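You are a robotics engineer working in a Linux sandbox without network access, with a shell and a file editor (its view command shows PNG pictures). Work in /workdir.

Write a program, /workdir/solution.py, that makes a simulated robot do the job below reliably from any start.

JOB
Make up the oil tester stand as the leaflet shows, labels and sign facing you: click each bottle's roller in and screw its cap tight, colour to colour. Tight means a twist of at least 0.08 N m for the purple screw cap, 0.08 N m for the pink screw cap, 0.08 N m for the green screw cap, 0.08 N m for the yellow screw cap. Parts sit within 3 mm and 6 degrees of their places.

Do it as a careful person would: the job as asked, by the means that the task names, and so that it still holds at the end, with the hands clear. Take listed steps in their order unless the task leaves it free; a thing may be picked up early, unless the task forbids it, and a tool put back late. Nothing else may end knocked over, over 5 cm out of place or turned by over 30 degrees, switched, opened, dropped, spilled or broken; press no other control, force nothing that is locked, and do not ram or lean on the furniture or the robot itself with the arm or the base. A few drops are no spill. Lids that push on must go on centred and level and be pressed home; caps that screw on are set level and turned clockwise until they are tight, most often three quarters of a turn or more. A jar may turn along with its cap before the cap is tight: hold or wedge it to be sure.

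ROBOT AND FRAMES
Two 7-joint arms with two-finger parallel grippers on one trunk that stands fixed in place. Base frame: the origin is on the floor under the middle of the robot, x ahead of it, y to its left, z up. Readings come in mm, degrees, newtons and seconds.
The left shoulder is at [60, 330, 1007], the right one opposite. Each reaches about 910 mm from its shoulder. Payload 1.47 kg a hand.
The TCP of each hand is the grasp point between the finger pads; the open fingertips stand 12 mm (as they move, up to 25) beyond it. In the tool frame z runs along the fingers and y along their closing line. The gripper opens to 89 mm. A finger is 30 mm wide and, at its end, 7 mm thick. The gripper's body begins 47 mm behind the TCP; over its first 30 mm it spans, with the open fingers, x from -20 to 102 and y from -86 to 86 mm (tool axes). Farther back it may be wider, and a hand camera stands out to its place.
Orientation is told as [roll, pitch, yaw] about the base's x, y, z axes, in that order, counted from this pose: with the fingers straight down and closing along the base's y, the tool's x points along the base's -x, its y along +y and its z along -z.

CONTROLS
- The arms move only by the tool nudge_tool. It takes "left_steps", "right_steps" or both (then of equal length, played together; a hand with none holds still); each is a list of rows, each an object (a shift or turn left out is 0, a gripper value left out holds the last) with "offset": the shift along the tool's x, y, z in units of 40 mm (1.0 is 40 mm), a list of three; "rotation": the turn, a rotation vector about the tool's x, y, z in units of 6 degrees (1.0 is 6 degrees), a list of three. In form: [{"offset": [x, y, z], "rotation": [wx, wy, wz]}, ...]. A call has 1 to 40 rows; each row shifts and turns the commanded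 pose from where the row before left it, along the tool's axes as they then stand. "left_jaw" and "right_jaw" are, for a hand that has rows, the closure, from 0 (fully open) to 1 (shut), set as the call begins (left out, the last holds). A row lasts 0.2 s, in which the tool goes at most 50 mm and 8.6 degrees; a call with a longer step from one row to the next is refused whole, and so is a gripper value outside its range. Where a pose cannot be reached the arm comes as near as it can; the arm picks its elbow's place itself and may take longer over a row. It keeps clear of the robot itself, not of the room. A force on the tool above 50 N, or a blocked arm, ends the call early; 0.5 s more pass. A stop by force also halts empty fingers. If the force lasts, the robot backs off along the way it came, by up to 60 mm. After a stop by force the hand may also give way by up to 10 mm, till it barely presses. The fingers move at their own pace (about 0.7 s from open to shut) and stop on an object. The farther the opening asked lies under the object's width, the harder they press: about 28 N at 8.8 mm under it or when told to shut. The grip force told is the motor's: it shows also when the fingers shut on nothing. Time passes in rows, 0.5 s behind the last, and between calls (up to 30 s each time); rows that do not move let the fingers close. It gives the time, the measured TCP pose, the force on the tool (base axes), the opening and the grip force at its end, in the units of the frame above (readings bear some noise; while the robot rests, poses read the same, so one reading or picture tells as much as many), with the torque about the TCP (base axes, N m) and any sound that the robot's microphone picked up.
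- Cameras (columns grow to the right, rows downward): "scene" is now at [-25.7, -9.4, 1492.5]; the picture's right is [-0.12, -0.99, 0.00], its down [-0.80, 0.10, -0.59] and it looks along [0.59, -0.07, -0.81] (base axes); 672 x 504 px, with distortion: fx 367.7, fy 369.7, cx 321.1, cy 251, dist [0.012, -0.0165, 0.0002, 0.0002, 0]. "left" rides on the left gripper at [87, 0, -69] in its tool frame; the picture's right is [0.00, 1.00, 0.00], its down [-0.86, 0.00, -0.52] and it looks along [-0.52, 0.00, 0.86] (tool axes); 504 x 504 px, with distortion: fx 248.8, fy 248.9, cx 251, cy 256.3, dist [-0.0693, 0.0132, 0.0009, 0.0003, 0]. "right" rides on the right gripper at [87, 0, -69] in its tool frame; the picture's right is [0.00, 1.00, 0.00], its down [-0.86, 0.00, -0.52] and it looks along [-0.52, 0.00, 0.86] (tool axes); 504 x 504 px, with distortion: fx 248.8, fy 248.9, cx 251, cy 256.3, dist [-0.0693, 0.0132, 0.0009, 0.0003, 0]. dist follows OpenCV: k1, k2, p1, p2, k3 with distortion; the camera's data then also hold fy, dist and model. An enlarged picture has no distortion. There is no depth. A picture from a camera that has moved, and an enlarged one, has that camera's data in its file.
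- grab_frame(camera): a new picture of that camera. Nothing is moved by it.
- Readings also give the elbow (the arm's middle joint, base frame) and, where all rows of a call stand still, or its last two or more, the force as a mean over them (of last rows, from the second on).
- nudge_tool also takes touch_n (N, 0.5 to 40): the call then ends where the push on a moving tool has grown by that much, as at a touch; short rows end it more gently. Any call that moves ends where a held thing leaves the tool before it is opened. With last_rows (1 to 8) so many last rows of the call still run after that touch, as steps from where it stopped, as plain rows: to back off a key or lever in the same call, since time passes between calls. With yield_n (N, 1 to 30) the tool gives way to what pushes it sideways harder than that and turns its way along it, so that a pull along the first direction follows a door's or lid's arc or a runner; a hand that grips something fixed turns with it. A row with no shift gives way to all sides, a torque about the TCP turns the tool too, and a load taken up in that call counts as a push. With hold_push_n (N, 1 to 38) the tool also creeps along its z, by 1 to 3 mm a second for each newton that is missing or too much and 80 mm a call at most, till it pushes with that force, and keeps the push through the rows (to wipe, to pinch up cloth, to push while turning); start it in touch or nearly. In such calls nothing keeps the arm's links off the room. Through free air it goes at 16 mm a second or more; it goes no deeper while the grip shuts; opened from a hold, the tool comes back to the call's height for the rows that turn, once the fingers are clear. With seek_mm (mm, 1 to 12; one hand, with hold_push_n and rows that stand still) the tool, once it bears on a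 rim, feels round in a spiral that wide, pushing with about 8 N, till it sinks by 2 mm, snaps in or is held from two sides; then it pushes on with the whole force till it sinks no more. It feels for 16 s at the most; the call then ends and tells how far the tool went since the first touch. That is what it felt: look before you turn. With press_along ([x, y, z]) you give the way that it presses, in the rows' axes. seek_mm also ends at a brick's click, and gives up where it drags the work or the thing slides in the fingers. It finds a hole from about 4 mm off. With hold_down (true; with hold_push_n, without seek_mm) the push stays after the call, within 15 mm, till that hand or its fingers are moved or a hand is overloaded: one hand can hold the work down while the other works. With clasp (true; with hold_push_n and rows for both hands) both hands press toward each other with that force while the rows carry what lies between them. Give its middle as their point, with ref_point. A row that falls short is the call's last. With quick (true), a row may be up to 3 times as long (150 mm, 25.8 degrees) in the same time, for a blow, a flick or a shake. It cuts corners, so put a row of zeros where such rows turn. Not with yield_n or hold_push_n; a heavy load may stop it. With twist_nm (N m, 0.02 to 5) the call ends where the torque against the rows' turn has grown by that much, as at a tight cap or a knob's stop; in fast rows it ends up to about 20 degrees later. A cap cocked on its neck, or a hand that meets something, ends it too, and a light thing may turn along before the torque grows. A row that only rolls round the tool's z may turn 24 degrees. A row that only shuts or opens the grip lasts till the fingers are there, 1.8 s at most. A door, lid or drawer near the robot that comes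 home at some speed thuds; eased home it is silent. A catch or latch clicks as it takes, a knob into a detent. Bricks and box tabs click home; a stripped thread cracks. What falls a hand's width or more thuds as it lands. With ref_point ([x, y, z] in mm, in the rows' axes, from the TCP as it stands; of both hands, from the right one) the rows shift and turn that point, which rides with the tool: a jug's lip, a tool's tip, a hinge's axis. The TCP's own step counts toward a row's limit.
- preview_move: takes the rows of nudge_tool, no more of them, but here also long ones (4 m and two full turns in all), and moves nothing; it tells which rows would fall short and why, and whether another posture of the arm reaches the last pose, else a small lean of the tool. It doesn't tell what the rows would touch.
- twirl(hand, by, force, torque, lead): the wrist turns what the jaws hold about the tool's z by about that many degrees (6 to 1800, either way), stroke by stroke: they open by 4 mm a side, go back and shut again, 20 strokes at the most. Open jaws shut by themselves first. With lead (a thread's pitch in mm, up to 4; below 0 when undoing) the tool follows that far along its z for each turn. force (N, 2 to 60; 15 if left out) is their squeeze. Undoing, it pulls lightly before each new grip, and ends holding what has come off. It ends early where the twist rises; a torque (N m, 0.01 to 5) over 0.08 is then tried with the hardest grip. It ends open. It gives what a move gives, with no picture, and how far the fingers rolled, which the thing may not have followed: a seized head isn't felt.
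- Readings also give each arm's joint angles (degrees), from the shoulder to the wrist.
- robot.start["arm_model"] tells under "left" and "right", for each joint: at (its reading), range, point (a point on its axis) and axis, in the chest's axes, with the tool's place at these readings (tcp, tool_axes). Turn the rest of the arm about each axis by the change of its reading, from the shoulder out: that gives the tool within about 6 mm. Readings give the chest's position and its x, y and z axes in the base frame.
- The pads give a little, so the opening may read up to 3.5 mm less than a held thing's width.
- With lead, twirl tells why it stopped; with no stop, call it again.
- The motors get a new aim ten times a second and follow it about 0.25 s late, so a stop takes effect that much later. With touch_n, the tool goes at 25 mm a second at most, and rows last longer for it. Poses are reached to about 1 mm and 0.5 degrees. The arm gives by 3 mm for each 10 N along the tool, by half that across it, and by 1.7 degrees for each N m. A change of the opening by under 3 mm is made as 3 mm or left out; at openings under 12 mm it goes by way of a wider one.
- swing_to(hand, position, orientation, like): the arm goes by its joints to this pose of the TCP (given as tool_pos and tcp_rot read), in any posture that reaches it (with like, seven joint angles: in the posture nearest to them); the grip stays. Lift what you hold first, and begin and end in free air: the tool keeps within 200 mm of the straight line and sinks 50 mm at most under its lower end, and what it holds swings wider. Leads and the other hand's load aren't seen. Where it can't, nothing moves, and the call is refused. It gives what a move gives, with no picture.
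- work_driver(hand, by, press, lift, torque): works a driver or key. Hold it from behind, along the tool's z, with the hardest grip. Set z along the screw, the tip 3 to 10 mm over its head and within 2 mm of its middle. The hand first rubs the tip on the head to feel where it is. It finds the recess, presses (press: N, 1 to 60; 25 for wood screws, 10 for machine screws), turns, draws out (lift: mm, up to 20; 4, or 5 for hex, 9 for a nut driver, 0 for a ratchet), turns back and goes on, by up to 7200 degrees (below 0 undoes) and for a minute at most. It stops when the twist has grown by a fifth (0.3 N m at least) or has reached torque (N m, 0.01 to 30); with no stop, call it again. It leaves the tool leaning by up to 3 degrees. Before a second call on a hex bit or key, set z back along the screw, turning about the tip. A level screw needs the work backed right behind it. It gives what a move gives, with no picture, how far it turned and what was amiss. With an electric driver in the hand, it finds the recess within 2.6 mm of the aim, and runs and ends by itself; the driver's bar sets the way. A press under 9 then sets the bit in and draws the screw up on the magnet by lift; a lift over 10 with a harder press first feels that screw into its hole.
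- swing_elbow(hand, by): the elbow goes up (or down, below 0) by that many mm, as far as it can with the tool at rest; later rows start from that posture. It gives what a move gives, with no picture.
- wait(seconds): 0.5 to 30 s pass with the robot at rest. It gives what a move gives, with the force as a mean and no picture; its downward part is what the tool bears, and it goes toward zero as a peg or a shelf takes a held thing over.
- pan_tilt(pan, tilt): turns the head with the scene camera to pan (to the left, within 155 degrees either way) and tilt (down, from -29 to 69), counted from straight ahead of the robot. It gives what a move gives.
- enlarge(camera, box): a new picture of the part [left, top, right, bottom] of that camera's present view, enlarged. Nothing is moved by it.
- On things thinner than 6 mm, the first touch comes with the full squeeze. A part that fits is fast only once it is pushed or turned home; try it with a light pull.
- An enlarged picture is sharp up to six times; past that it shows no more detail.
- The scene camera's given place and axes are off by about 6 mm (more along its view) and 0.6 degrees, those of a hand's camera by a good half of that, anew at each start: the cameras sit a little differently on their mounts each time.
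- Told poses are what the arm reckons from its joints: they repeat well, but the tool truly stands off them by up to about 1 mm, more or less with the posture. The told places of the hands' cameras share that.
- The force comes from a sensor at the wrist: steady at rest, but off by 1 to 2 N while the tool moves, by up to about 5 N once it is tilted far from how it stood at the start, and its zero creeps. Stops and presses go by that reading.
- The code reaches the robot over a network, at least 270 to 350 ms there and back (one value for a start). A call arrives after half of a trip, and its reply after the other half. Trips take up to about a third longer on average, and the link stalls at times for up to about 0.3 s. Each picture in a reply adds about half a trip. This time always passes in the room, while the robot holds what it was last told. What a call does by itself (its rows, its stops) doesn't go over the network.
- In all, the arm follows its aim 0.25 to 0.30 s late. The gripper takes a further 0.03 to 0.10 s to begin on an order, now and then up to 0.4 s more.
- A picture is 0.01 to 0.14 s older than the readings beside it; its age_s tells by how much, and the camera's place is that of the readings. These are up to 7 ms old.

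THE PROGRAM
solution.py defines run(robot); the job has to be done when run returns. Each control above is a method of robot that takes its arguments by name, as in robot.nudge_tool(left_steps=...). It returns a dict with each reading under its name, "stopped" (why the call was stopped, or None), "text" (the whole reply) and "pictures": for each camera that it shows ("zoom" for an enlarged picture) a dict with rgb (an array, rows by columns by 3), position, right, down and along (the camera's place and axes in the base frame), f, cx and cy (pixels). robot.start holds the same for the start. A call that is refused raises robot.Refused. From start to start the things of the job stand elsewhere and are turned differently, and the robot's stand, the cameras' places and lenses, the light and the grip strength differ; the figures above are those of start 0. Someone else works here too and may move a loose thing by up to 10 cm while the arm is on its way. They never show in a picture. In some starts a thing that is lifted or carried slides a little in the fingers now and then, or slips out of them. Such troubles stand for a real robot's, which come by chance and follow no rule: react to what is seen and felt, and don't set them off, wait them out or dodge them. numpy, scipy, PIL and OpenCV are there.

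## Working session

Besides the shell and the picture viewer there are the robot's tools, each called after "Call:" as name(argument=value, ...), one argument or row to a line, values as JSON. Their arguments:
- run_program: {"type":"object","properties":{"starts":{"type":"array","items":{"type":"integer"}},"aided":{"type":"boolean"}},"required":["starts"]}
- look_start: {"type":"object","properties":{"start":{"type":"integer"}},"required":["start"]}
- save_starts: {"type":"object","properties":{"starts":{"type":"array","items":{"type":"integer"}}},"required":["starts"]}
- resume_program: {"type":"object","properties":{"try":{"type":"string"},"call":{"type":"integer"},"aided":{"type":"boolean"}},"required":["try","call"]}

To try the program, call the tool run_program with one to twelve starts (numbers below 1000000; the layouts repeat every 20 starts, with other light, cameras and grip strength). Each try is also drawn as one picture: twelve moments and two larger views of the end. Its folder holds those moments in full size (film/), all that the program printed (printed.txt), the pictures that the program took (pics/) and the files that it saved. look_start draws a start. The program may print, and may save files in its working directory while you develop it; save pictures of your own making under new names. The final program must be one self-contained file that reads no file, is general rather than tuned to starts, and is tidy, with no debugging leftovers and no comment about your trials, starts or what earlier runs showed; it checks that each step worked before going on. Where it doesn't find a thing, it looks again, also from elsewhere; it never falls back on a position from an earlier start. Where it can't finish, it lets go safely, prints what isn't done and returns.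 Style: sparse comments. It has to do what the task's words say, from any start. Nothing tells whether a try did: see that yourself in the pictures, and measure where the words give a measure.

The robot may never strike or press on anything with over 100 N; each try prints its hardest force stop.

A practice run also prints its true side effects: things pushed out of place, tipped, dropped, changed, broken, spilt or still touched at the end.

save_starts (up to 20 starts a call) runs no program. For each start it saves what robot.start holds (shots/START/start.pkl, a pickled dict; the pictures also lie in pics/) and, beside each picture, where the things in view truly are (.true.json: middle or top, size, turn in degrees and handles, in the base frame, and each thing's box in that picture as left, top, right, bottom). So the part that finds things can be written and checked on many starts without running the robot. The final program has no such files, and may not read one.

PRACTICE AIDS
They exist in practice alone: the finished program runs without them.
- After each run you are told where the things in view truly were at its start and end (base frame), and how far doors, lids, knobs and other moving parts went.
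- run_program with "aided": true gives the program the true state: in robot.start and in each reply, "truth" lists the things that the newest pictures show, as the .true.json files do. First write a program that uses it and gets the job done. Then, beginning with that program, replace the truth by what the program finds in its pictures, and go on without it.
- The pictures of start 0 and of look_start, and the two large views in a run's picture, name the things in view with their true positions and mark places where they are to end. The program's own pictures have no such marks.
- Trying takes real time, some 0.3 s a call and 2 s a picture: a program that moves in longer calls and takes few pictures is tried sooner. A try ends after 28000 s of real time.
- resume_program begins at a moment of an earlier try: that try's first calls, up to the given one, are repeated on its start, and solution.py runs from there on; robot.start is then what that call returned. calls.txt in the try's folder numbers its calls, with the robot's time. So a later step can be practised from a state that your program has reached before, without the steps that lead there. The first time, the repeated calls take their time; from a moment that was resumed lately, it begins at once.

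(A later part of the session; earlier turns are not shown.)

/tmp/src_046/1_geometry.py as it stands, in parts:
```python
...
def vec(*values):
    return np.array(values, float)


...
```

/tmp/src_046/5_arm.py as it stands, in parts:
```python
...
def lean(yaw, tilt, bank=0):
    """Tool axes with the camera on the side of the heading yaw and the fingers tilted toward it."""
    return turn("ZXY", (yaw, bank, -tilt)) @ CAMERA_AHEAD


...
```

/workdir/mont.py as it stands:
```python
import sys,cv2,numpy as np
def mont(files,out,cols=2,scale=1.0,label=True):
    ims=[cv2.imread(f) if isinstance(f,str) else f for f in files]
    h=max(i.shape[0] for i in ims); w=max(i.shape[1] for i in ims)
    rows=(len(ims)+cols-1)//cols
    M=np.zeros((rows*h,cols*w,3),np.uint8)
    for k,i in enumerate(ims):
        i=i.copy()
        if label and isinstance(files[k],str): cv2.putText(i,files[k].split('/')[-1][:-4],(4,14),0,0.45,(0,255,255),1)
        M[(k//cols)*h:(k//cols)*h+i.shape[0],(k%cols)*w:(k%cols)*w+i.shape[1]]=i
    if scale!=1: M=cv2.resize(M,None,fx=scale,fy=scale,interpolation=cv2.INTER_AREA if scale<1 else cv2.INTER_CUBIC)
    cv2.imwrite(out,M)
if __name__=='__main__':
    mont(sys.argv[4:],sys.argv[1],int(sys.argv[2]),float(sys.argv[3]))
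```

View /tmp/a.png

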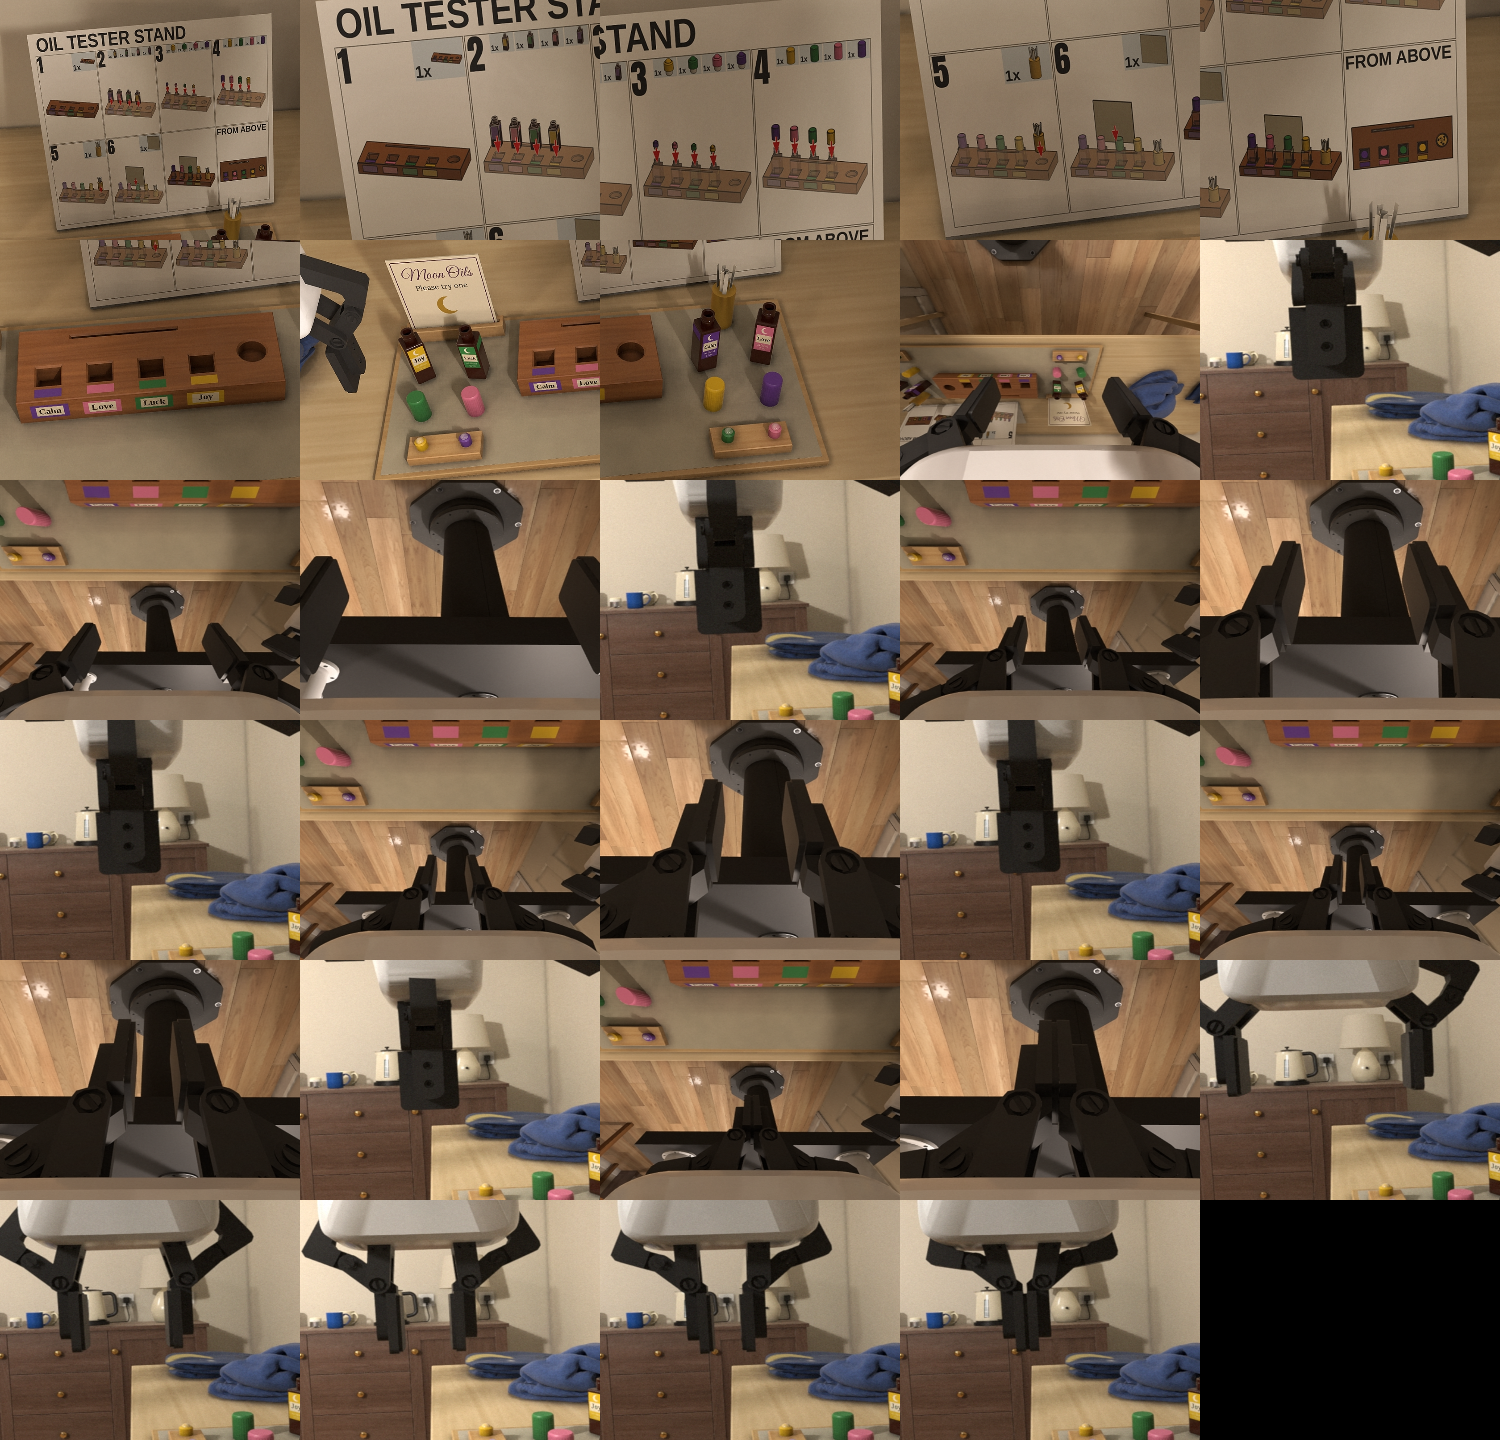

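Call:
run_program(
  starts=[88,89,90,91,92,93,94,95,96,97,98,99],
  aided=false,
)

```text
start 88: the program ran to its end; ended at 1560 s after 757 calls; force stops 0; side effects: none; picture: runs/048_start88/film.png
truly, at the start (base frame, mm): calm blend bottle middle [732.0, -200.0, 787.0], turned -76.0 degrees; love blend bottle middle [735.0, -275.0, 787.0], turned -112.0 degrees; luck blend bottle middle [732.0, 220.0, 787.0], turned -99.0 degrees; joy blend bottle middle [735.0, 295.0, 787.0], turned -63.0 degrees; oil sign middle [809.0, 255.0, 813.0], turned -90.0 degrees; scent strip holder middle [802.0, -235.0, 788.0], turned 0.0 degrees; purple roller middle [602.0, 225.0, 764.0], turned 0.0 degrees; purple screw cap middle [665.0, -270.0, 766.0], turned 0.0 degrees; pink roller middle [602.0, -260.0, 764.0], turned 0.0 degrees; pink screw cap middle [665.0, 220.0, 766.0], turned 0.0 degrees; green roller middle [602.0, -205.0, 764.0], turned 0.0 degrees; green screw cap middle [665.0, 290.0, 766.0], turned 0.0 degrees; yellow roller middle [602.0, 280.0, 764.0], turned 0.0 degrees; yellow screw cap middle [665.0, -200.0, 766.0], turned 0.0 degrees; moon t-shirt middle [785.0, 531.0, 775.0], its own corners (two of the hem, then the upper outer ends) [[810.0, 471.0, 741.0], [763.0, 522.0, 741.0], [797.0, 635.0, 742.0], [825.0, 555.0, 741.0]], the middle of its top edge [806.0, 547.0, 817.0], 17% lying open; oil work board middle [702.0, 10.0, 753.0], turned -90.0 degrees
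truly, at the end (base frame, mm): calm blend bottle middle [721.0, 125.0, 797.0], turned -92.0 degrees; love blend bottle middle [721.0, 67.0, 797.0], turned -92.0 degrees; luck blend bottle middle [721.0, 9.0, 797.0], turned -93.0 degrees; joy blend bottle middle [721.0, -49.0, 797.0], turned -92.0 degrees; oil sign middle [778.0, 38.0, 825.0], turned -90.0 degrees; scent strip holder middle [733.0, -106.0, 804.0], turned 75.0 degrees; purple roller middle [721.0, 125.0, 839.0], turned -19.0 degrees; purple screw cap middle [721.0, 125.0, 839.0], turned 77.0 degrees; pink screw cap middle [721.0, 67.0, 839.0], turned 36.0 degrees; green screw cap middle [721.0, 9.0, 839.0], turned 32.0 degrees; yellow roller middle [721.0, -49.0, 839.0], turned -17.0 degrees; yellow screw cap middle [721.0, -49.0, 839.0], turned 81.0 degrees; moon t-shirt middle [785.0, 531.0, 775.0], its own corners (two of the hem, then the upper outer ends) [[810.0, 471.0, 741.0], [763.0, 522.0, 741.0], [797.0, 635.0, 742.0], [825.0, 555.0, 741.0]], the middle of its top edge [806.0, 547.0, 817.0], 17% lying open; oil work board middle [703.0, 10.0, 753.0], turned -90.0 degrees; tester stand middle [739.0, 10.0, 764.0], turned -90.0 degrees

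start 89: the program ran to its end; ended at 1512 s after 718 calls; force stops 0; side effects: none; picture: runs/048_start89/film.png
truly, at the start (base frame, mm): calm blend bottle middle [732.0, -200.0, 787.0], turned -76.0 degrees; love blend bottle middle [735.0, -275.0, 787.0], turned -112.0 degrees; luck blend bottle middle [732.0, 220.0, 787.0], turned -99.0 degrees; joy blend bottle middle [735.0, 295.0, 787.0], turned -63.0 degrees; oil sign middle [809.0, 255.0, 813.0], turned -90.0 degrees; scent strip holder middle [802.0, -235.0, 788.0], turned 0.0 degrees; purple roller middle [602.0, 225.0, 764.0], turned 0.0 degrees; purple screw cap middle [665.0, -270.0, 766.0], turned 0.0 degrees; pink roller middle [602.0, -260.0, 764.0], turned 0.0 degrees; pink screw cap middle [665.0, 220.0, 766.0], turned 0.0 degrees; green roller middle [602.0, -205.0, 764.0], turned 0.0 degrees; green screw cap middle [665.0, 290.0, 766.0], turned 0.0 degrees; yellow roller middle [602.0, 280.0, 764.0], turned 0.0 degrees; yellow screw cap middle [665.0, -200.0, 766.0], turned 0.0 degrees; oil work board middle [702.0, 10.0, 753.0], turned -90.0 degrees; tester stand middle [737.0, 10.0, 764.0], turned -90.0 degrees
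truly, at the end (base frame, mm): calm blend bottle middle [721.0, 124.0, 797.0], turned -92.0 degrees; love blend bottle middle [721.0, 66.0, 797.0], turned -92.0 degrees; luck blend bottle middle [721.0, 8.0, 797.0], turned -93.0 degrees; joy blend bottle middle [721.0, -50.0, 797.0], turned -93.0 degrees; oil sign middle [781.0, 37.0, 825.0], turned -90.0 degrees; scent strip holder middle [733.0, -110.0, 804.0], turned 75.0 degrees; purple roller middle [721.0, 124.0, 839.0], turned -20.0 degrees; purple screw cap middle [721.0, 124.0, 839.0], turned 77.0 degrees; pink screw cap middle [721.0, 66.0, 839.0], turned 36.0 degrees; green screw cap middle [721.0, 8.0, 839.0], turned 31.0 degrees; yellow roller middle [721.0, -50.0, 839.0], turned 57.0 degrees; yellow screw cap middle [721.0, -50.0, 839.0], turned 81.0 degrees; moon t-shirt middle [785.0, 531.0, 775.0], its own corners (two of the hem, then the upper outer ends) [[810.0, 471.0, 741.0], [763.0, 522.0, 741.0], [797.0, 635.0, 742.0], [825.0, 555.0, 741.0]], the middle of its top edge [806.0, 547.0, 817.0], 17% lying open; oil work board middle [703.0, 10.0, 753.0], turned -90.0 degrees; tester stand middle [739.0, 9.0, 764.0], turned -90.0 degrees

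start 90: the program ran to its end; ended at 1633 s after 749 calls; force stops 0; side effects: none; picture: runs/048_start90/film.png
truly, at the start (base frame, mm): calm blend bottle middle [732.0, -200.0, 787.0], turned -76.0 degrees; love blend bottle middle [735.0, -275.0, 787.0], turned -112.0 degrees; luck blend bottle middle [732.0, 220.0, 787.0], turned -99.0 degrees; joy blend bottle middle [735.0, 295.0, 787.0], turned -63.0 degrees; oil sign middle [809.0, 255.0, 813.0], turned -90.0 degrees; scent strip holder middle [802.0, -235.0, 788.0], turned 0.0 degrees; purple roller middle [602.0, 225.0, 764.0], turned 0.0 degrees; purple screw cap middle [665.0, -270.0, 766.0], turned 0.0 degrees; pink roller middle [602.0, -260.0, 764.0], turned 0.0 degrees; pink screw cap middle [665.0, 220.0, 766.0], turned 0.0 degrees; green roller middle [602.0, -205.0, 764.0], turned 0.0 degrees; green screw cap middle [665.0, 290.0, 766.0], turned 0.0 degrees; yellow roller middle [602.0, 280.0, 764.0], turned 0.0 degrees; yellow screw cap middle [665.0, -200.0, 766.0], turned 0.0 degrees; oil work board middle [702.0, 10.0, 753.0], turned -90.0 degrees; tester stand middle [737.0, 10.0, 764.0], turned -90.0 degrees
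truly, at the end (base frame, mm): calm blend bottle middle [721.0, 125.0, 797.0], turned -93.0 degrees; love blend bottle middle [721.0, 67.0, 797.0], turned -92.0 degrees; luck blend bottle middle [721.0, 9.0, 797.0], turned -93.0 degrees; joy blend bottle middle [721.0, -49.0, 797.0], turned -93.0 degrees; oil sign middle [778.0, 36.0, 825.0], turned -90.0 degrees; scent strip holder middle [734.0, -108.0, 804.0], turned 75.0 degrees; purple roller middle [721.0, 125.0, 839.0], turned -95.0 degrees; purple screw cap middle [721.0, 125.0, 839.0], turned 75.0 degrees; pink roller middle [721.0, 67.0, 839.0], turned 29.0 degrees; pink screw cap middle [721.0, 67.0, 839.0], turned 37.0 degrees; green roller middle [721.0, 9.0, 839.0], turned 24.0 degrees; green screw cap middle [721.0, 9.0, 839.0], turned 31.0 degrees; yellow roller middle [721.0, -49.0, 839.0], turned -32.0 degrees; yellow screw cap middle [721.0, -49.0, 839.0], turned 81.0 degrees; moon t-shirt middle [785.0, 531.0, 775.0], its own corners (two of the hem, then the upper outer ends) [[810.0, 471.0, 741.0], [763.0, 522.0, 741.0], [797.0, 635.0, 742.0], [825.0, 555.0, 741.0]], the middle of its top edge [806.0, 547.0, 817.0], 17% lying open; oil work board middle [703.0, 10.0, 753.0], turned -90.0 degrees

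start 91: the program ran to its end; ended at 1488 s after 665 calls; force stops 0; side effects: none; picture: runs/048_start91/film.png
truly, at the start (base frame, mm): calm blend bottle middle [732.0, -200.0, 787.0], turned -76.0 degrees; love blend bottle middle [735.0, -275.0, 787.0], turned -112.0 degrees; luck blend bottle middle [732.0, 220.0, 787.0], turned -99.0 degrees; joy blend bottle middle [735.0, 295.0, 787.0], turned -63.0 degrees; oil sign middle [809.0, 255.0, 813.0], turned -90.0 degrees; scent strip holder middle [802.0, -235.0, 788.0], turned 0.0 degrees; purple roller middle [602.0, 225.0, 764.0], turned 0.0 degrees; purple screw cap middle [665.0, -270.0, 766.0], turned 0.0 degrees; pink roller middle [602.0, -260.0, 764.0], turned 0.0 degrees; pink screw cap middle [665.0, 220.0, 766.0], turned 0.0 degrees; green roller middle [602.0, -205.0, 764.0], turned 0.0 degrees; green screw cap middle [665.0, 290.0, 766.0], turned 0.0 degrees; yellow roller middle [602.0, 280.0, 764.0], turned 0.0 degrees; yellow screw cap middle [665.0, -200.0, 766.0], turned 0.0 degrees; door middle [0.0, -672.0, 999.0], turned to 0.0 degrees (shut 0.0, open 100.0)
truly, at the end (base frame, mm): calm blend bottle middle [720.0, 125.0, 797.0], turned -92.0 degrees; love blend bottle middle [720.0, 67.0, 797.0], turned -92.0 degrees; luck blend bottle middle [719.0, 9.0, 797.0], turned -92.0 degrees; joy blend bottle middle [719.0, -49.0, 797.0], turned -92.0 degrees; oil sign middle [776.0, 38.0, 825.0], turned -90.0 degrees; scent strip holder middle [731.0, -108.0, 804.0], turned 75.0 degrees; purple roller middle [720.0, 125.0, 839.0], turned -19.0 degrees; purple screw cap middle [720.0, 125.0, 839.0], turned 77.0 degrees; pink roller middle [720.0, 67.0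, 839.0], turned 29.0 degrees; pink screw cap middle [720.0, 67.0, 839.0], turned 36.0 degrees; green roller middle [719.0, 9.0, 839.0], turned 26.0 degrees; green screw cap middle [719.0, 9.0, 839.0], turned 32.0 degrees; yellow roller middle [719.0, -49.0, 839.0], turned -31.0 degrees; yellow screw cap middle [719.0, -49.0, 839.0], turned 81.0 degrees; moon t-shirt middle [785.0, 531.0, 775.0], its own corners (two of the hem, then the upper outer ends) [[810.0, 471.0, 741.0], [763.0, 522.0, 741.0], [797.0, 635.0, 742.0], [825.0, 555.0, 741.0]], the middle of its top edge [806.0, 547.0, 817.0], 17% lying open; oil work board middle [702.0, 10.0, 753.0], turned -90.0 degrees
truly, parts that move: door turns from 0 (shut) to 100 (open) degrees: 0 at the start, 0 to 0 on the way, 0 at the end

start 92: the program ran to its end; ended at 1516 s after 718 calls; force stops 0; side effects: none; picture: runs/048_start92/film.png
truly, at the start (base frame, mm): calm blend bottle middle [732.0, -200.0, 787.0], turned -76.0 degrees; love blend bottle middle [735.0, -275.0, 787.0], turned -112.0 degrees; luck blend bottle middle [732.0, 220.0, 787.0], turned -99.0 degrees; joy blend bottle middle [735.0, 295.0, 787.0], turned -63.0 degrees; oil sign middle [809.0, 255.0, 813.0], turned -90.0 degrees; scent strip holder middle [802.0, -235.0, 788.0], turned 0.0 degrees; purple roller middle [602.0, 225.0, 764.0], turned 0.0 degrees; purple screw cap middle [665.0, -270.0, 766.0], turned 0.0 degrees; pink roller middle [602.0, -260.0, 764.0], turned 0.0 degrees; pink screw cap middle [665.0, 220.0, 766.0], turned 0.0 degrees; green roller middle [602.0, -205.0, 764.0], turned 0.0 degrees; green screw cap middle [665.0, 290.0, 766.0], turned 0.0 degrees; yellow roller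 middle [602.0, 280.0, 764.0], turned 0.0 degrees; yellow screw cap middle [665.0, -200.0, 766.0], turned 0.0 degrees; oil work board middle [702.0, 10.0, 753.0], turned -90.0 degrees; tester stand middle [737.0, 10.0, 764.0], turned -90.0 degrees
truly, at the end (base frame, mm): calm blend bottle middle [722.0, 125.0, 797.0], turned -92.0 degrees; love blend bottle middle [721.0, 67.0, 797.0], turned -92.0 degrees; luck blend bottle middle [721.0, 9.0, 797.0], turned -92.0 degrees; joy blend bottle middle [721.0, -49.0, 797.0], turned -93.0 degrees; oil sign middle [777.0, 38.0, 825.0], turned -90.0 degrees; scent strip holder middle [734.0, -109.0, 804.0], turned 75.0 degrees; purple roller middle [722.0, 125.0, 839.0], turned -95.0 degrees; purple screw cap middle [722.0, 125.0, 839.0], turned 77.0 degrees; pink roller middle [721.0, 67.0, 839.0], turned 30.0 degrees; pink screw cap middle [721.0, 67.0, 839.0], turned 37.0 degrees; green roller middle [721.0, 9.0, 839.0], turned 25.0 degrees; green screw cap middle [721.0, 9.0, 839.0], turned 32.0 degrees; yellow roller middle [721.0, -49.0, 839.0], turned -32.0 degrees; yellow screw cap middle [721.0, -49.0, 839.0], turned 81.0 degrees; moon t-shirt middle [785.0, 531.0, 775.0], its own corners (two of the hem, then the upper outer ends) [[810.0, 471.0, 741.0], [763.0, 522.0, 741.0], [797.0, 635.0, 742.0], [825.0, 555.0, 741.0]], the middle of its top edge [806.0, 547.0, 817.0], 17% lying open; oil work board middle [703.0, 10.0, 753.0], turned -90.0 degrees

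start 93: the program ran to its end; ended at 1412 s after 671 calls; force stops 0; side effects: none; picture: runs/048_start93/film.png
truly, at the start (base frame, mm): calm blend bottle middle [732.0, -200.0, 787.0], turned -76.0 degrees; love blend bottle middle [735.0, -275.0, 787.0], turned -112.0 degrees; luck blend bottle middle [732.0, 220.0, 787.0], turned -99.0 degrees; joy blend bottle middle [735.0, 295.0, 787.0], turned -63.0 degrees; oil sign middle [809.0, 255.0, 813.0], turned -90.0 degrees; scent strip holder middle [802.0, -235.0, 788.0], turned 0.0 degrees; purple roller middle [602.0, 225.0, 764.0], turned 0.0 degrees; purple screw cap middle [665.0, -270.0, 766.0], turned 0.0 degrees; pink roller middle [602.0, -260.0, 764.0], turned 0.0 degrees; pink screw cap middle [665.0, 220.0, 766.0], turned 0.0 degrees; green roller middle [602.0, -205.0, 764.0], turned 0.0 degrees; green screw cap middle [665.0, 290.0, 766.0], turned 0.0 degrees; yellow roller middle [602.0, 280.0, 764.0], turned 0.0 degrees; yellow screw cap middle [665.0, -200.0, 766.0], turned 0.0 degrees; moon t-shirt middle [785.0, 531.0, 775.0], its own corners (two of the hem, then the upper outer ends) [[810.0, 471.0, 741.0], [763.0, 522.0, 741.0], [797.0, 635.0, 742.0], [825.0, 555.0, 741.0]], the middle of its top edge [806.0, 547.0, 817.0], 17% lying open; oil work board middle [702.0, 10.0, 753.0], turned -90.0 degrees
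truly, at the end (base frame, mm): calm blend bottle middle [721.0, 125.0, 797.0], turned -93.0 degrees; love blend bottle middle [721.0, 67.0, 797.0], turned -92.0 degrees; luck blend bottle middle [721.0, 9.0, 797.0], turned -92.0 degrees; joy blend bottle middle [721.0, -49.0, 797.0], turned -92.0 degrees; oil sign middle [777.0, 37.0, 825.0], turned -90.0 degrees; scent strip holder middle [735.0, -108.0, 804.0], turned 75.0 degrees; purple roller middle [721.0, 125.0, 839.0], turned -19.0 degrees; purple screw cap middle [721.0, 125.0, 839.0], turned 78.0 degrees; pink screw cap middle [721.0, 67.0, 839.0], turned 36.0 degrees; green screw cap middle [721.0, 9.0, 839.0], turned 32.0 degrees; yellow roller middle [721.0, -49.0, 839.0], turned -32.0 degrees; yellow screw cap middle [721.0, -49.0, 839.0], turned 81.0 degrees; moon t-shirt middle [785.0, 531.0, 775.0], its own corners (two of the hem, then the upper outer ends) [[810.0, 471.0, 741.0], [763.0, 522.0, 741.0], [797.0, 635.0, 742.0], [825.0, 555.0, 741.0]], the middle of its top edge [806.0, 547.0, 817.0], 17% lying open; oil work board middle [703.0, 10.0, 753.0], turned -90.0 degrees; tester stand middle [739.0, 10.0, 764.0], turned -90.0 degrees

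start 94: the program ran to its end; ended at 1583 s after 758 calls; force stops 0; side effects: none; picture: runs/048_start94/film.png
truly, at the start (base frame, mm): calm blend bottle middle [732.0, -200.0, 787.0], turned -76.0 degrees; love blend bottle middle [735.0, -275.0, 787.0], turned -112.0 degrees; luck blend bottle middle [732.0, 220.0, 787.0], turned -99.0 degrees; joy blend bottle middle [735.0, 295.0, 787.0], turned -63.0 degrees; oil sign middle [809.0, 255.0, 813.0], turned -90.0 degrees; scent strip holder middle [802.0, -235.0, 788.0], turned 0.0 degrees; purple roller middle [602.0, 225.0, 764.0], turned 0.0 degrees; purple screw cap middle [665.0, -270.0, 766.0], turned 0.0 degrees; pink roller middle [602.0, -260.0, 764.0], turned 0.0 degrees; pink screw cap middle [665.0, 220.0, 766.0], turned 0.0 degrees; green roller middle [602.0, -205.0, 764.0], turned 0.0 degrees; green screw cap middle [665.0, 290.0, 766.0], turned 0.0 degrees; yellow roller middle [602.0, 280.0, 764.0], turned 0.0 degrees; yellow screw cap middle [665.0, -200.0, 766.0], turned 0.0 degrees; oil work board middle [702.0, 10.0, 753.0], turned -90.0 degrees; tester stand middle [737.0, 10.0, 764.0], turned -90.0 degrees
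truly, at the end (base frame, mm): calm blend bottle middle [722.0, 125.0, 797.0], turned -93.0 degrees; love blend bottle middle [722.0, 67.0, 797.0], turned -93.0 degrees; luck blend bottle middle [721.0, 9.0, 797.0], turned -92.0 degrees; joy blend bottle middle [721.0, -49.0, 797.0], turned -92.0 degrees; oil sign middle [778.0, 39.0, 825.0], turned -90.0 degrees; scent strip holder middle [735.0, -109.0, 804.0], turned 74.0 degrees; purple roller middle [722.0, 125.0, 839.0], turned -20.0 degrees; purple screw cap middle [722.0, 125.0, 839.0], turned 77.0 degrees; pink screw cap middle [722.0, 67.0, 839.0], turned 36.0 degrees; green screw cap middle [721.0, 9.0, 839.0], turned 32.0 degrees; yellow roller middle [721.0, -49.0, 839.0], turned -32.0 degrees; yellow screw cap middle [721.0, -49.0, 839.0], turned 81.0 degrees; moon t-shirt middle [785.0, 531.0, 775.0], its own corners (two of the hem, then the upper outer ends) [[810.0, 471.0, 741.0], [763.0, 522.0, 741.0], [797.0, 635.0, 742.0], [825.0, 555.0, 741.0]], the middle of its top edge [806.0, 547.0, 817.0], 17% lying open; oil work board middle [703.0, 10.0, 753.0], turned -90.0 degrees; tester stand middle [739.0, 10.0, 764.0], turned -90.0 degrees

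start 95: the program ran to its end; ended at 1463 s after 699 calls; force stops 0; side effects: none; picture: runs/048_start95/film.png
truly, at the start (base frame, mm): calm blend bottle middle [732.0, -200.0, 787.0], turned -76.0 degrees; love blend bottle middle [735.0, -275.0, 787.0], turned -112.0 degrees; luck blend bottle middle [732.0, 220.0, 787.0], turned -99.0 degrees; joy blend bottle middle [735.0, 295.0, 787.0], turned -63.0 degrees; oil sign middle [809.0, 255.0, 813.0], turned -90.0 degrees; scent strip holder middle [802.0, -235.0, 788.0], turned 0.0 degrees; purple roller middle [602.0, 225.0, 764.0], turned 0.0 degrees; purple screw cap middle [665.0, -270.0, 766.0], turned 0.0 degrees; pink roller middle [602.0, -260.0, 764.0], turned 0.0 degrees; pink screw cap middle [665.0, 220.0, 766.0], turned 0.0 degrees; green roller middle [602.0, -205.0, 764.0], turned 0.0 degrees; green screw cap middle [665.0, 290.0, 766.0], turned 0.0 degrees; yellow roller middle [602.0, 280.0, 764.0], turned 0.0 degrees; yellow screw cap middle [665.0, -200.0, 766.0], turned 0.0 degrees; door middle [0.0, -672.0, 999.0], turned to 0.0 degrees (shut 0.0, open 100.0)
truly, at the end (base frame, mm): calm blend bottle middle [721.0, 125.0, 797.0], turned -92.0 degrees; love blend bottle middle [721.0, 67.0, 797.0], turned -93.0 degrees; luck blend bottle middle [720.0, 9.0, 797.0], turned -92.0 degrees; joy blend bottle middle [720.0, -49.0, 797.0], turned -92.0 degrees; oil sign middle [780.0, 39.0, 825.0], turned -90.0 degrees; scent strip holder middle [733.0, -106.0, 804.0], turned 75.0 degrees; purple roller middle [721.0, 125.0, 839.0], turned -19.0 degrees; purple screw cap middle [721.0, 125.0, 839.0], turned 77.0 degrees; pink roller middle [721.0, 67.0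, 839.0], turned 28.0 degrees; pink screw cap middle [721.0, 67.0, 839.0], turned 35.0 degrees; green roller middle [720.0, 9.0, 839.0], turned 25.0 degrees; green screw cap middle [720.0, 9.0, 839.0], turned 32.0 degrees; yellow roller middle [720.0, -49.0, 839.0], turned -32.0 degrees; yellow screw cap middle [720.0, -49.0, 839.0], turned 80.0 degrees; moon t-shirt middle [785.0, 531.0, 775.0], its own corners (two of the hem, then the upper outer ends) [[810.0, 471.0, 741.0], [763.0, 522.0, 741.0], [797.0, 635.0, 742.0], [825.0, 555.0, 741.0]], the middle of its top edge [806.0, 547.0, 817.0], 17% lying open; oil work board middle [702.0, 10.0, 753.0], turned -90.0 degrees
truly, parts that move: door turns from 0 (shut) to 100 (open) degrees: 0 at the start, 0 to 0 on the way, 0 at the end

start 96: the program ran to its end; ended at 1484 s after 701 calls; force stops 0; side effects: none; picture: runs/048_start96/film.png
truly, at the start (base frame, mm): calm blend bottle middle [732.0, -200.0, 787.0], turned -76.0 degrees; love blend bottle middle [735.0, -275.0, 787.0], turned -112.0 degrees; luck blend bottle middle [732.0, 220.0, 787.0], turned -99.0 degrees; joy blend bottle middle [735.0, 295.0, 787.0], turned -63.0 degrees; oil sign middle [809.0, 255.0, 813.0], turned -90.0 degrees; scent strip holder middle [802.0, -235.0, 788.0], turned 0.0 degrees; purple roller middle [602.0, 225.0, 764.0], turned 0.0 degrees; purple screw cap middle [665.0, -270.0, 766.0], turned 0.0 degrees; pink roller middle [602.0, -260.0, 764.0], turned 0.0 degrees; pink screw cap middle [665.0, 220.0, 766.0], turned 0.0 degrees; green roller middle [602.0, -205.0, 764.0], turned 0.0 degrees; green screw cap middle [665.0, 290.0, 766.0], turned 0.0 degrees; yellow roller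 middle [602.0, 280.0, 764.0], turned 0.0 degrees; yellow screw cap middle [665.0, -200.0, 766.0], turned 0.0 degrees; door middle [0.0, -672.0, 999.0], turned to 0.0 degrees (shut 0.0, open 100.0); moon t-shirt middle [785.0, 531.0, 775.0], its own corners (two of the hem, then the upper outer ends) [[810.0, 471.0, 741.0], [763.0, 522.0, 741.0], [797.0, 635.0, 742.0], [825.0, 555.0, 741.0]], the middle of its top edge [806.0, 547.0, 817.0], 17% lying open
truly, at the end (base frame, mm): calm blend bottle middle [719.0, 124.0, 797.0], turned -93.0 degrees; love blend bottle middle [719.0, 66.0, 797.0], turned -92.0 degrees; luck blend bottle middle [719.0, 8.0, 797.0], turned -92.0 degrees; joy blend bottle middle [719.0, -50.0, 797.0], turned -92.0 degrees; oil sign middle [776.0, 37.0, 825.0], turned -90.0 degrees; scent strip holder middle [731.0, -110.0, 804.0], turned 75.0 degrees; purple roller middle [719.0, 124.0, 839.0], turned -20.0 degrees; purple screw cap middle [719.0, 124.0, 839.0], turned 77.0 degrees; pink screw cap middle [719.0, 66.0, 839.0], turned 36.0 degrees; green screw cap middle [719.0, 8.0, 839.0], turned 31.0 degrees; yellow roller middle [719.0, -50.0, 839.0], turned -32.0 degrees; yellow screw cap middle [719.0, -50.0, 839.0], turned 80.0 degrees; moon t-shirt middle [785.0, 531.0, 775.0], its own corners (two of the hem, then the upper outer ends) [[810.0, 471.0, 741.0], [763.0, 522.0, 741.0], [797.0, 635.0, 742.0], [825.0, 555.0, 741.0]], the middle of its top edge [806.0, 547.0, 817.0], 17% lying open; oil work board middle [702.0, 10.0, 753.0], turned -90.0 degrees; tester stand middle [737.0, 9.0, 764.0], turned -90.0 degrees
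truly, parts that move: door turns from 0 (shut) to 100 (open) degrees: 0 at the start, 0 to 0 on the way, 0 at the end

start 97: the program ran to its end; ended at 1581 s after 761 calls; force stops 0; side effects: none; picture: runs/048_start97/film.png
truly, at the start (base frame, mm): calm blend bottle middle [732.0, -200.0, 787.0], turned -76.0 degrees; love blend bottle middle [735.0, -275.0, 787.0], turned -112.0 degrees; luck blend bottle middle [732.0, 220.0, 787.0], turned -99.0 degrees; joy blend bottle middle [735.0, 295.0, 787.0], turned -63.0 degrees; oil sign middle [809.0, 255.0, 813.0], turned -90.0 degrees; scent strip holder middle [802.0, -235.0, 788.0], turned 0.0 degrees; purple roller middle [602.0, 225.0, 764.0], turned 0.0 degrees; purple screw cap middle [665.0, -270.0, 766.0], turned 0.0 degrees; pink roller middle [602.0, -260.0, 764.0], turned 0.0 degrees; pink screw cap middle [665.0, 220.0, 766.0], turned 0.0 degrees; green roller middle [602.0, -205.0, 764.0], turned 0.0 degrees; green screw cap middle [665.0, 290.0, 766.0], turned 0.0 degrees; yellow roller middle [602.0, 280.0, 764.0], turned 0.0 degrees; yellow screw cap middle [665.0, -200.0, 766.0], turned 0.0 degrees; oil work board middle [702.0, 10.0, 753.0], turned -90.0 degrees; tester stand middle [737.0, 10.0, 764.0], turned -90.0 degrees
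truly, at the end (base frame, mm): calm blend bottle middle [723.0, 126.0, 797.0], turned -93.0 degrees; love blend bottle middle [722.0, 68.0, 797.0], turned -93.0 degrees; luck blend bottle middle [722.0, 10.0, 797.0], turned -93.0 degrees; joy blend bottle middle [721.0, -48.0, 797.0], turned -93.0 degrees; oil sign middle [779.0, 38.0, 825.0], turned -90.0 degrees; scent strip holder middle [735.0, -106.0, 804.0], turned 74.0 degrees; purple roller middle [723.0, 126.0, 839.0], turned 71.0 degrees; purple screw cap middle [723.0, 126.0, 839.0], turned 79.0 degrees; pink roller middle [722.0, 68.0, 839.0], turned 28.0 degrees; pink screw cap middle [722.0, 68.0, 839.0], turned 36.0 degrees; green roller middle [722.0, 10.0, 839.0], turned 24.0 degrees; green screw cap middle [722.0, 10.0, 839.0], turned 31.0 degrees; yellow roller middle [721.0, -48.0, 839.0], turned 56.0 degrees; yellow screw cap middle [721.0, -48.0, 839.0], turned 81.0 degrees; moon t-shirt middle [785.0, 531.0, 775.0], its own corners (two of the hem, then the upper outer ends) [[810.0, 471.0, 741.0], [763.0, 522.0, 741.0], [797.0, 635.0, 742.0], [825.0, 555.0, 741.0]], the middle of its top edge [806.0, 547.0, 817.0], 17% lying open; oil work board middle [703.0, 10.0, 753.0], turned -90.0 degrees

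start 98: the program ran to its end; ended at 1502 s after 690 calls; force stops 0; side effects: none; picture: runs/048_start98/film.png
truly, at the start (base frame, mm): calm blend bottle middle [732.0, -200.0, 787.0], turned -76.0 degrees; love blend bottle middle [735.0, -275.0, 787.0], turned -112.0 degrees; luck blend bottle middle [732.0, 220.0, 787.0], turned -99.0 degrees; joy blend bottle middle [735.0, 295.0, 787.0], turned -63.0 degrees; oil sign middle [809.0, 255.0, 813.0], turned -90.0 degrees; scent strip holder middle [802.0, -235.0, 788.0], turned 0.0 degrees; purple roller middle [602.0, 225.0, 764.0], turned 0.0 degrees; purple screw cap middle [665.0, -270.0, 766.0], turned 0.0 degrees; pink roller middle [602.0, -260.0, 764.0], turned 0.0 degrees; pink screw cap middle [665.0, 220.0, 766.0], turned 0.0 degrees; green roller middle [602.0, -205.0, 764.0], turned 0.0 degrees; green screw cap middle [665.0, 290.0, 766.0], turned 0.0 degrees; yellow roller middle [602.0, 280.0, 764.0], turned 0.0 degrees; yellow screw cap middle [665.0, -200.0, 766.0], turned 0.0 degrees
truly, at the end (base frame, mm): calm blend bottle middle [721.0, 125.0, 797.0], turned -93.0 degrees; love blend bottle middle [720.0, 67.0, 797.0], turned -92.0 degrees; luck blend bottle middle [720.0, 9.0, 797.0], turned -92.0 degrees; joy blend bottle middle [720.0, -49.0, 797.0], turned -92.0 degrees; oil sign middle [777.0, 38.0, 825.0], turned -90.0 degrees; scent strip holder middle [733.0, -107.0, 804.0], turned 75.0 degrees; purple roller middle [721.0, 125.0, 839.0], turned -20.0 degrees; purple screw cap middle [721.0, 125.0, 839.0], turned 77.0 degrees; pink roller middle [720.0, 67.0, 839.0], turned 28.0 degrees; pink screw cap middle [720.0, 67.0, 839.0], turned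 35.0 degrees; green roller middle [720.0, 9.0, 839.0], turned 25.0 degrees; green screw cap middle [720.0, 9.0, 839.0], turned 32.0 degrees; yellow roller middle [720.0, -49.0, 839.0], turned -32.0 degrees; yellow screw cap middle [720.0, -49.0, 839.0], turned 81.0 degrees; moon t-shirt middle [785.0, 531.0, 775.0], its own corners (two of the hem, then the upper outer ends) [[810.0, 471.0, 741.0], [763.0, 522.0, 741.0], [797.0, 635.0, 742.0], [825.0, 555.0, 741.0]], the middle of its top edge [806.0, 547.0, 817.0], 17% lying open; oil work board middle [702.0, 10.0, 753.0], turned -90.0 degrees

start 99: the program ran to its end; ended at 1461 s after 676 calls; force stops 0; side effects: none; picture: runs/048_start99/film.png
truly, at the start (base frame, mm): calm blend bottle middle [732.0, -200.0, 787.0], turned -76.0 degrees; love blend bottle middle [735.0, -275.0, 787.0], turned -112.0 degrees; luck blend bottle middle [732.0, 220.0, 787.0], turned -99.0 degrees; joy blend bottle middle [735.0, 295.0, 787.0], turned -63.0 degrees; oil sign middle [809.0, 255.0, 813.0], turned -90.0 degrees; scent strip holder middle [802.0, -235.0, 788.0], turned 0.0 degrees; purple roller middle [602.0, 225.0, 764.0], turned 0.0 degrees; purple screw cap middle [665.0, -270.0, 766.0], turned 0.0 degrees; pink roller middle [602.0, -260.0, 764.0], turned 0.0 degrees; pink screw cap middle [665.0, 220.0, 766.0], turned 0.0 degrees; green roller middle [602.0, -205.0, 764.0], turned 0.0 degrees; green screw cap middle [665.0, 290.0, 766.0], turned 0.0 degrees; yellow roller middle [602.0, 280.0, 764.0], turned 0.0 degrees; yellow screw cap middle [665.0, -200.0, 766.0], turned 0.0 degrees; door middle [0.0, -672.0, 999.0], turned to 0.0 degrees (shut 0.0, open 100.0); oil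 work board middle [702.0, 10.0, 753.0], turned -90.0 degrees
truly, at the end (base frame, mm): calm blend bottle middle [720.0, 125.0, 797.0], turned -92.0 degrees; love blend bottle middle [720.0, 67.0, 797.0], turned -92.0 degrees; luck blend bottle middle [720.0, 9.0, 797.0], turned -92.0 degrees; joy blend bottle middle [720.0, -49.0, 797.0], turned -92.0 degrees; oil sign middle [777.0, 37.0, 825.0], turned -90.0 degrees; scent strip holder middle [732.0, -109.0, 804.0], turned 75.0 degrees; purple roller middle [720.0, 125.0, 839.0], turned -19.0 degrees; purple screw cap middle [720.0, 125.0, 839.0], turned 78.0 degrees; pink screw cap middle [720.0, 67.0, 839.0], turned 36.0 degrees; green screw cap middle [720.0, 9.0, 839.0], turned 32.0 degrees; yellow roller middle [720.0, -49.0, 839.0], turned -32.0 degrees; yellow screw cap middle [720.0, -49.0, 839.0], turned 80.0 degrees; moon t-shirt middle [785.0, 531.0, 775.0], its own corners (two of the hem, then the upper outer ends) [[810.0, 471.0, 741.0], [763.0, 522.0, 741.0], [797.0, 635.0, 742.0], [825.0, 555.0, 741.0]], the middle of its top edge [806.0, 547.0, 817.0], 17% lying open; oil work board middle [702.0, 10.0, 753.0], turned -90.0 degrees; tester stand middle [738.0, 10.0, 764.0], turned -90.0 degrees
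truly, parts that move: door turns from 0 (shut) to 100 (open) degrees: 0 at the start, 0 to 0 on the way, 0 at the end
```

```bash
cd /workdir/runs && ls 048_start88 | head; wc -c 048_*/printed.txt | tail -14; sed -n 1,3p 048_start88/calls.txt | cut -c1-250; grep -ciE "snap" 048_*/calls.txt | tr '\n' ' '; echo; grep -iE "thud|left the tool|crack" 048_*/calls.txt | cut -c1-220 | head -20; ls 048_start88/pics | tail -4; for r in 044_start6[4-9] 044_start7[0-5]; do echo -n "$r "; grep "^== " $r/log.txt | sed -E 's/== (..).* (.)[a-z]+ t.*P\[ *([0-9.]+) +([0-9.-]+) .*/\1\2 \3/; s/== (..).*P\[ *([0-9.]+) .*/\1 \2/' | tr '\n' ' '; echo; done
```

```text
calls.txt
film
film.png
pics
printed.txt
solution.py
0 048_start88/printed.txt
0 048_start89/printed.txt
0 048_start90/printed.txt
0 048_start91/printed.txt
0 048_start92/printed.txt
0 048_start93/printed.txt
0 048_start94/printed.txt
0 048_start95/printed.txt
0 048_start96/printed.txt
0 048_start97/printed.txt
0 048_start98/printed.txt
0 048_start99/printed.txt
0 total
1 1.9 s nudge_tool
2 4.6 s nudge_tool
3 8.6 s swing_to
048_start88/calls.txt:0 048_start89/calls.txt:0 048_start90/calls.txt:0 048_start91/calls.txt:0 048_start92/calls.txt:0 048_start93/calls.txt:0 048_start94/calls.txt:0 048_start95/calls.txt:0 048_start96/calls.txt:0 048_start97/calls.txt:0 048_start98/calls.txt:0 048_start99/calls.txt:0 
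804_zoom.json
804_zoom.png
817_zoom.json
817_zoom.png
044_start64 pub 736.8 pib 736.7 grb 736.9 yeb 737.3 pur 737.7 pir 737.5 grr 737.3 yer 737.2 puc 737.6 pic 737.4 grc 737.8 yec 738.4 ho 738.3 si 737.9 
044_start65 pub 737.8 pib 737.8 grb 737.9 yeb 738.2 pur 737.7 pir 738.2 grr 738.1 yer 738.3 puc 738.1 pic 738.3 grc 738. yec 738.6 ho 739.6 si 740. 
044_start66 pub 736.7 pib 736.5 grb 736.6 yeb 737.6 pur 737.9 pir 738. grr 737. yer 737.1 puc 738. pic 736.9 grc 738.5 yec 738.9 ho 738.5 si 739.8 
044_start67 pub 737.9 pib 737.7 grb 737.7 yeb 736. pur 736. pir 736.6 grr 737.9 yer 738. puc 736.5 pic 738.2 grc 736.9 yec 737.4 ho 739.2 si 739.7 
044_start68 pub 738.3 pib 738.3 grb 738.4 yeb 738.2 pur 738.3 pir 738.9 grr 738.8 yer 738.6 puc 738.8 pic 738.8 grc 739.1 yec 739.3 ho 739.7 si 739.9 
044_start69 pub 736.9 pib 737.1 grb 736.8 yeb 738.5 pur 738.4 pir 738.7 grr 737.5 yer 737.5 puc 738.7 puc 737.5 pic 737.5 grc 739.3 yec 739.8 ho 738.9 si 739.3 
044_start70 pub 736.7 pib 736.8 grb 736.8 yeb 737.3 pur 737.4 pir 737.8 grr 737.3 yer 737. puc 738. pic 737.4 grc 738. yec 738.5 ho 737.7 si 738.1 
044_start71 pub 735.5 pib 735.5 grb 736. grb 737.4 grb 737.3 grb 737.5 yeb 737.3 pur 737.6 pir 737.8 grr 736.1 yer 736. puc 737.7 pic 736.2 grc 738. yec 737.9 ho 737.2 si 736.3 
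044_start72 pub 735.7 pib 735.9 grb 736. yeb 737.2 pur 737.2 pir 737.4 grr 736.3 yer 736.7 puc 737.5 pic 736.6 grc 737.7 yec 738.1 ho 737.3 si 737.9 
044_start73 pub 735.8 pib 736. grb 736.3 yeb 737.7 yeb 738.3 yeb 738.7 yeb 738.5 pur 736.8 pir 738.7 grr 737. yer 737. puc 738.7 pic 737.1 grc 739.2 yec 739.6 ho 738.2 si 739. 
044_start74 pub 736.6 pib 736.8 grb 736.6 yeb 735.8 pur 736.1 pir 736.4 grr 737.3 yer 737. puc 736.5 pic 737. grc 736.8 yec 737.3 ho 738.3 si 738.6 
044_start75 pub 737.9 pib 738. grb 738.1 yeb 737.6 pur 737.8 pir 737.7 grr 738.6 yer 738.2 puc 737.9 pic 738.4 grc 738.7 yec 738.9 ho 739.8 si 740.1 
```

```bash
cd /workdir/dev && cat > x3.py <<'E'
from lib import *
import re
for run in ('044_start65','044_start66','044_start70'):
  for cap in ('purple','pink','green','yellow'):
    rows=[]
    for l in open(f'/workdir/runs/{run}/moves.txt'):
        if f'{cap}-cap' in l and 'screw' in l:
            m=re.findall(r'\[([^\]]*)\]',l); p=vec(*m[0].split()); a=vec(*m[1].split())
            rows.append((l.split()[1],l.split()[3].split('<')[0],p+lean(*a)@vec(0,0,12),a,float(l.split()[-1])))
    print(run,cap,rows[0][0],rows[0][3],len(rows))
    # points at open-hand returns
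    print('   ',' '.join('%.1f,%.1f'%tuple(r[2][:2]) for k,r in enumerate(rows) if r[4]>28 and rows[k-1][4]>28))
E
python3 x3.py; grep "yellow-cap" ../runs/044_start65/moves.txt | cut -c1-100 | sed -n 14,34p
```

```text
044_start65 purple r [80. 37.  0.] 57
    717.6,122.3 718.3,122.2 717.5,125.0 717.6,125.0 718.4,124.7 718.8,125.8 719.2,125.8 720.6,125.5 720.0,125.2
044_start65 pink l [38. 15.  0.] 45
    720.6,66.0 720.5,65.5 720.0,65.5 720.7,65.7 720.9,66.5 720.6,65.7 720.5,66.1
044_start65 green l [34. 15.  0.] 45
    719.8,7.3 720.2,8.1 720.1,8.3 720.0,7.8 720.6,7.7 720.9,7.7 720.6,7.1
044_start65 yellow r [83. 15.  0.] 45
    720.9,-50.2 721.0,-49.4 721.5,-49.9 721.6,-49.7 720.5,-49.8 720.8,-49.0 721.2,-50.1
044_start66 purple r [79. 35.  0.] 57
    719.2,122.5 718.9,123.5 718.9,124.3 718.8,124.9 718.9,124.5 718.9,125.0 718.8,125.0 719.0,125.3 719.3,125.0
044_start66 pink l [38. 15.  0.] 45
    719.9,65.9 719.3,65.6 719.7,65.9 719.8,66.1 718.9,65.0 720.2,67.1 720.0,67.0
044_start66 green l [34. 17.  0.] 45
    720.6,7.7 720.4,8.0 719.6,7.7 720.5,7.7 720.2,7.4 720.0,7.4 719.7,8.1
044_start66 yellow r [83. 15.  1.] 45
    723.1,-53.0 722.2,-53.1 721.9,-52.5 721.1,-52.1 721.3,-50.0 721.3,-50.4 721.4,-50.8
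044_start70 purple r [80. 35.  0.] 60
    718.2,125.3 718.5,125.4 718.7,125.7 718.9,125.6 718.3,125.5 719.0,125.6 718.6,126.5 719.6,125.3 719.9,125.1
044_start70 pink l [38. 15.  0.] 45
    718.1,66.3 719.1,67.3 718.8,67.4 719.1,67.6 718.9,67.2 718.8,66.6 719.4,67.6
044_start70 green l [34. 15.  0.] 45
    719.1,8.2 718.5,8.3 718.8,9.1 718.8,8.5 719.1,8.5 718.4,8.1 718.5,8.9
044_start70 yellow r [83. 15.  0.] 45
    718.8,-49.6 718.1,-47.8 719.0,-49.8 720.2,-49.3 719.2,-49.2 720.1,-49.6 719.9,-49.1
c581 r yellow-cap move<rise<fit [ 662.2 -199.   801.3] [ 0 15  0] S480 J [  8  32   4 108 -12  27  2
c582 r yellow-cap move<travel<fit [ 713.5 -114.5  911. ] [83 15  0] S603 J [ -4  47  31  66  -9  65 
c585 r yellow-cap move<seat<fit [720.8 -53.4 889.8] [83 15  0] S622 J [  4  54  29  56 -11  66 -59] 
c586 r yellow-cap lower<seat<fit [720.9 -53.1 869. ] [83 15  0] S619 J [  4  56  29  58 -11  64 -59]
c587 r yellow-cap seat<fit [720.9 -52.9 870.9] [83 15  0] S619 J [  4  55  29  58 -11  64 -59] E [ 3
c588 r yellow-cap move<seat<fit [720.9 -52.8 870.9] [83 15  0] S619 J [  4  55  29  58 -11  64 -59] 
c589 r yellow-cap settle<seat<fit [720.7 -53.7 870.8] [83 15  0] S618 J [  4  55  29  58 -11  64 -59
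c590 r yellow-cap settle<seat<fit [720.8 -53.6 870.8] [83 15  0] S619 J [  4  55  29  58 -11  64 -59
c591 r yellow-cap lower<seat<fit [720.7 -53.4 863.8] [83 15  0] S618 J [  4  56  29  58 -11  63 -59]
c592 r yellow-cap screw<secure<fit [720.8 -53.3 863.8] [83 15  0] S618 J [  4  56  29  58 -11  63 -5
c593 r yellow-cap screw<secure<fit [718.9 -47.8 862.8] [-37  15   0] S617 J [32 52 -8 59 -8 62 67] E
c594 r yellow-cap screw<secure<fit [718.8 -48.  862.9] [-37  15   0] S617 J [31 52 -8 59 -8 62 67] E
c595 r yellow-cap set_width<screw<secure<fit [718.7 -48.7 862.7] [-37  15   0] S616 J [31 52 -8 60 -
c596 r yellow-cap screw<secure<fit [720.5 -53.3 863.4] [83 15  0] S615 J [  4  55  28  60 -10  62 -6
c597 r yellow-cap set_width<screw<secure<fit [720.3 -53.5 862.7] [83 15  0] S615 J [  4  55  28  60 
c598 r yellow-cap screw<secure<fit [720.5 -53.5 862.6] [83 15  0] S615 J [  4  55  28  60 -10  62 -6
c599 r yellow-cap screw<secure<fit [718.5 -47.8 861.9] [-37  15   0] S616 J [32 52 -9 60 -7 62 67] E
c600 r yellow-cap screw<secure<fit [718.4 -48.2 862. ] [-37  15   0] S615 J [32 52 -9 60 -7 61 67] E
c601 r yellow-cap set_width<screw<secure<fit [718.5 -48.1 861.9] [-37  15   0] S617 J [32 53 -9 59 -
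c602 r yellow-cap screw<secure<fit [720.6 -52.5 861.4] [83 15  0] S616 J [  4  55  27  59  -9  62 -6
c603 r yellow-cap set_width<screw<secure<fit [720.8 -52.1 860.8] [83 15  0] S616 J [  4  55  27  60 
```

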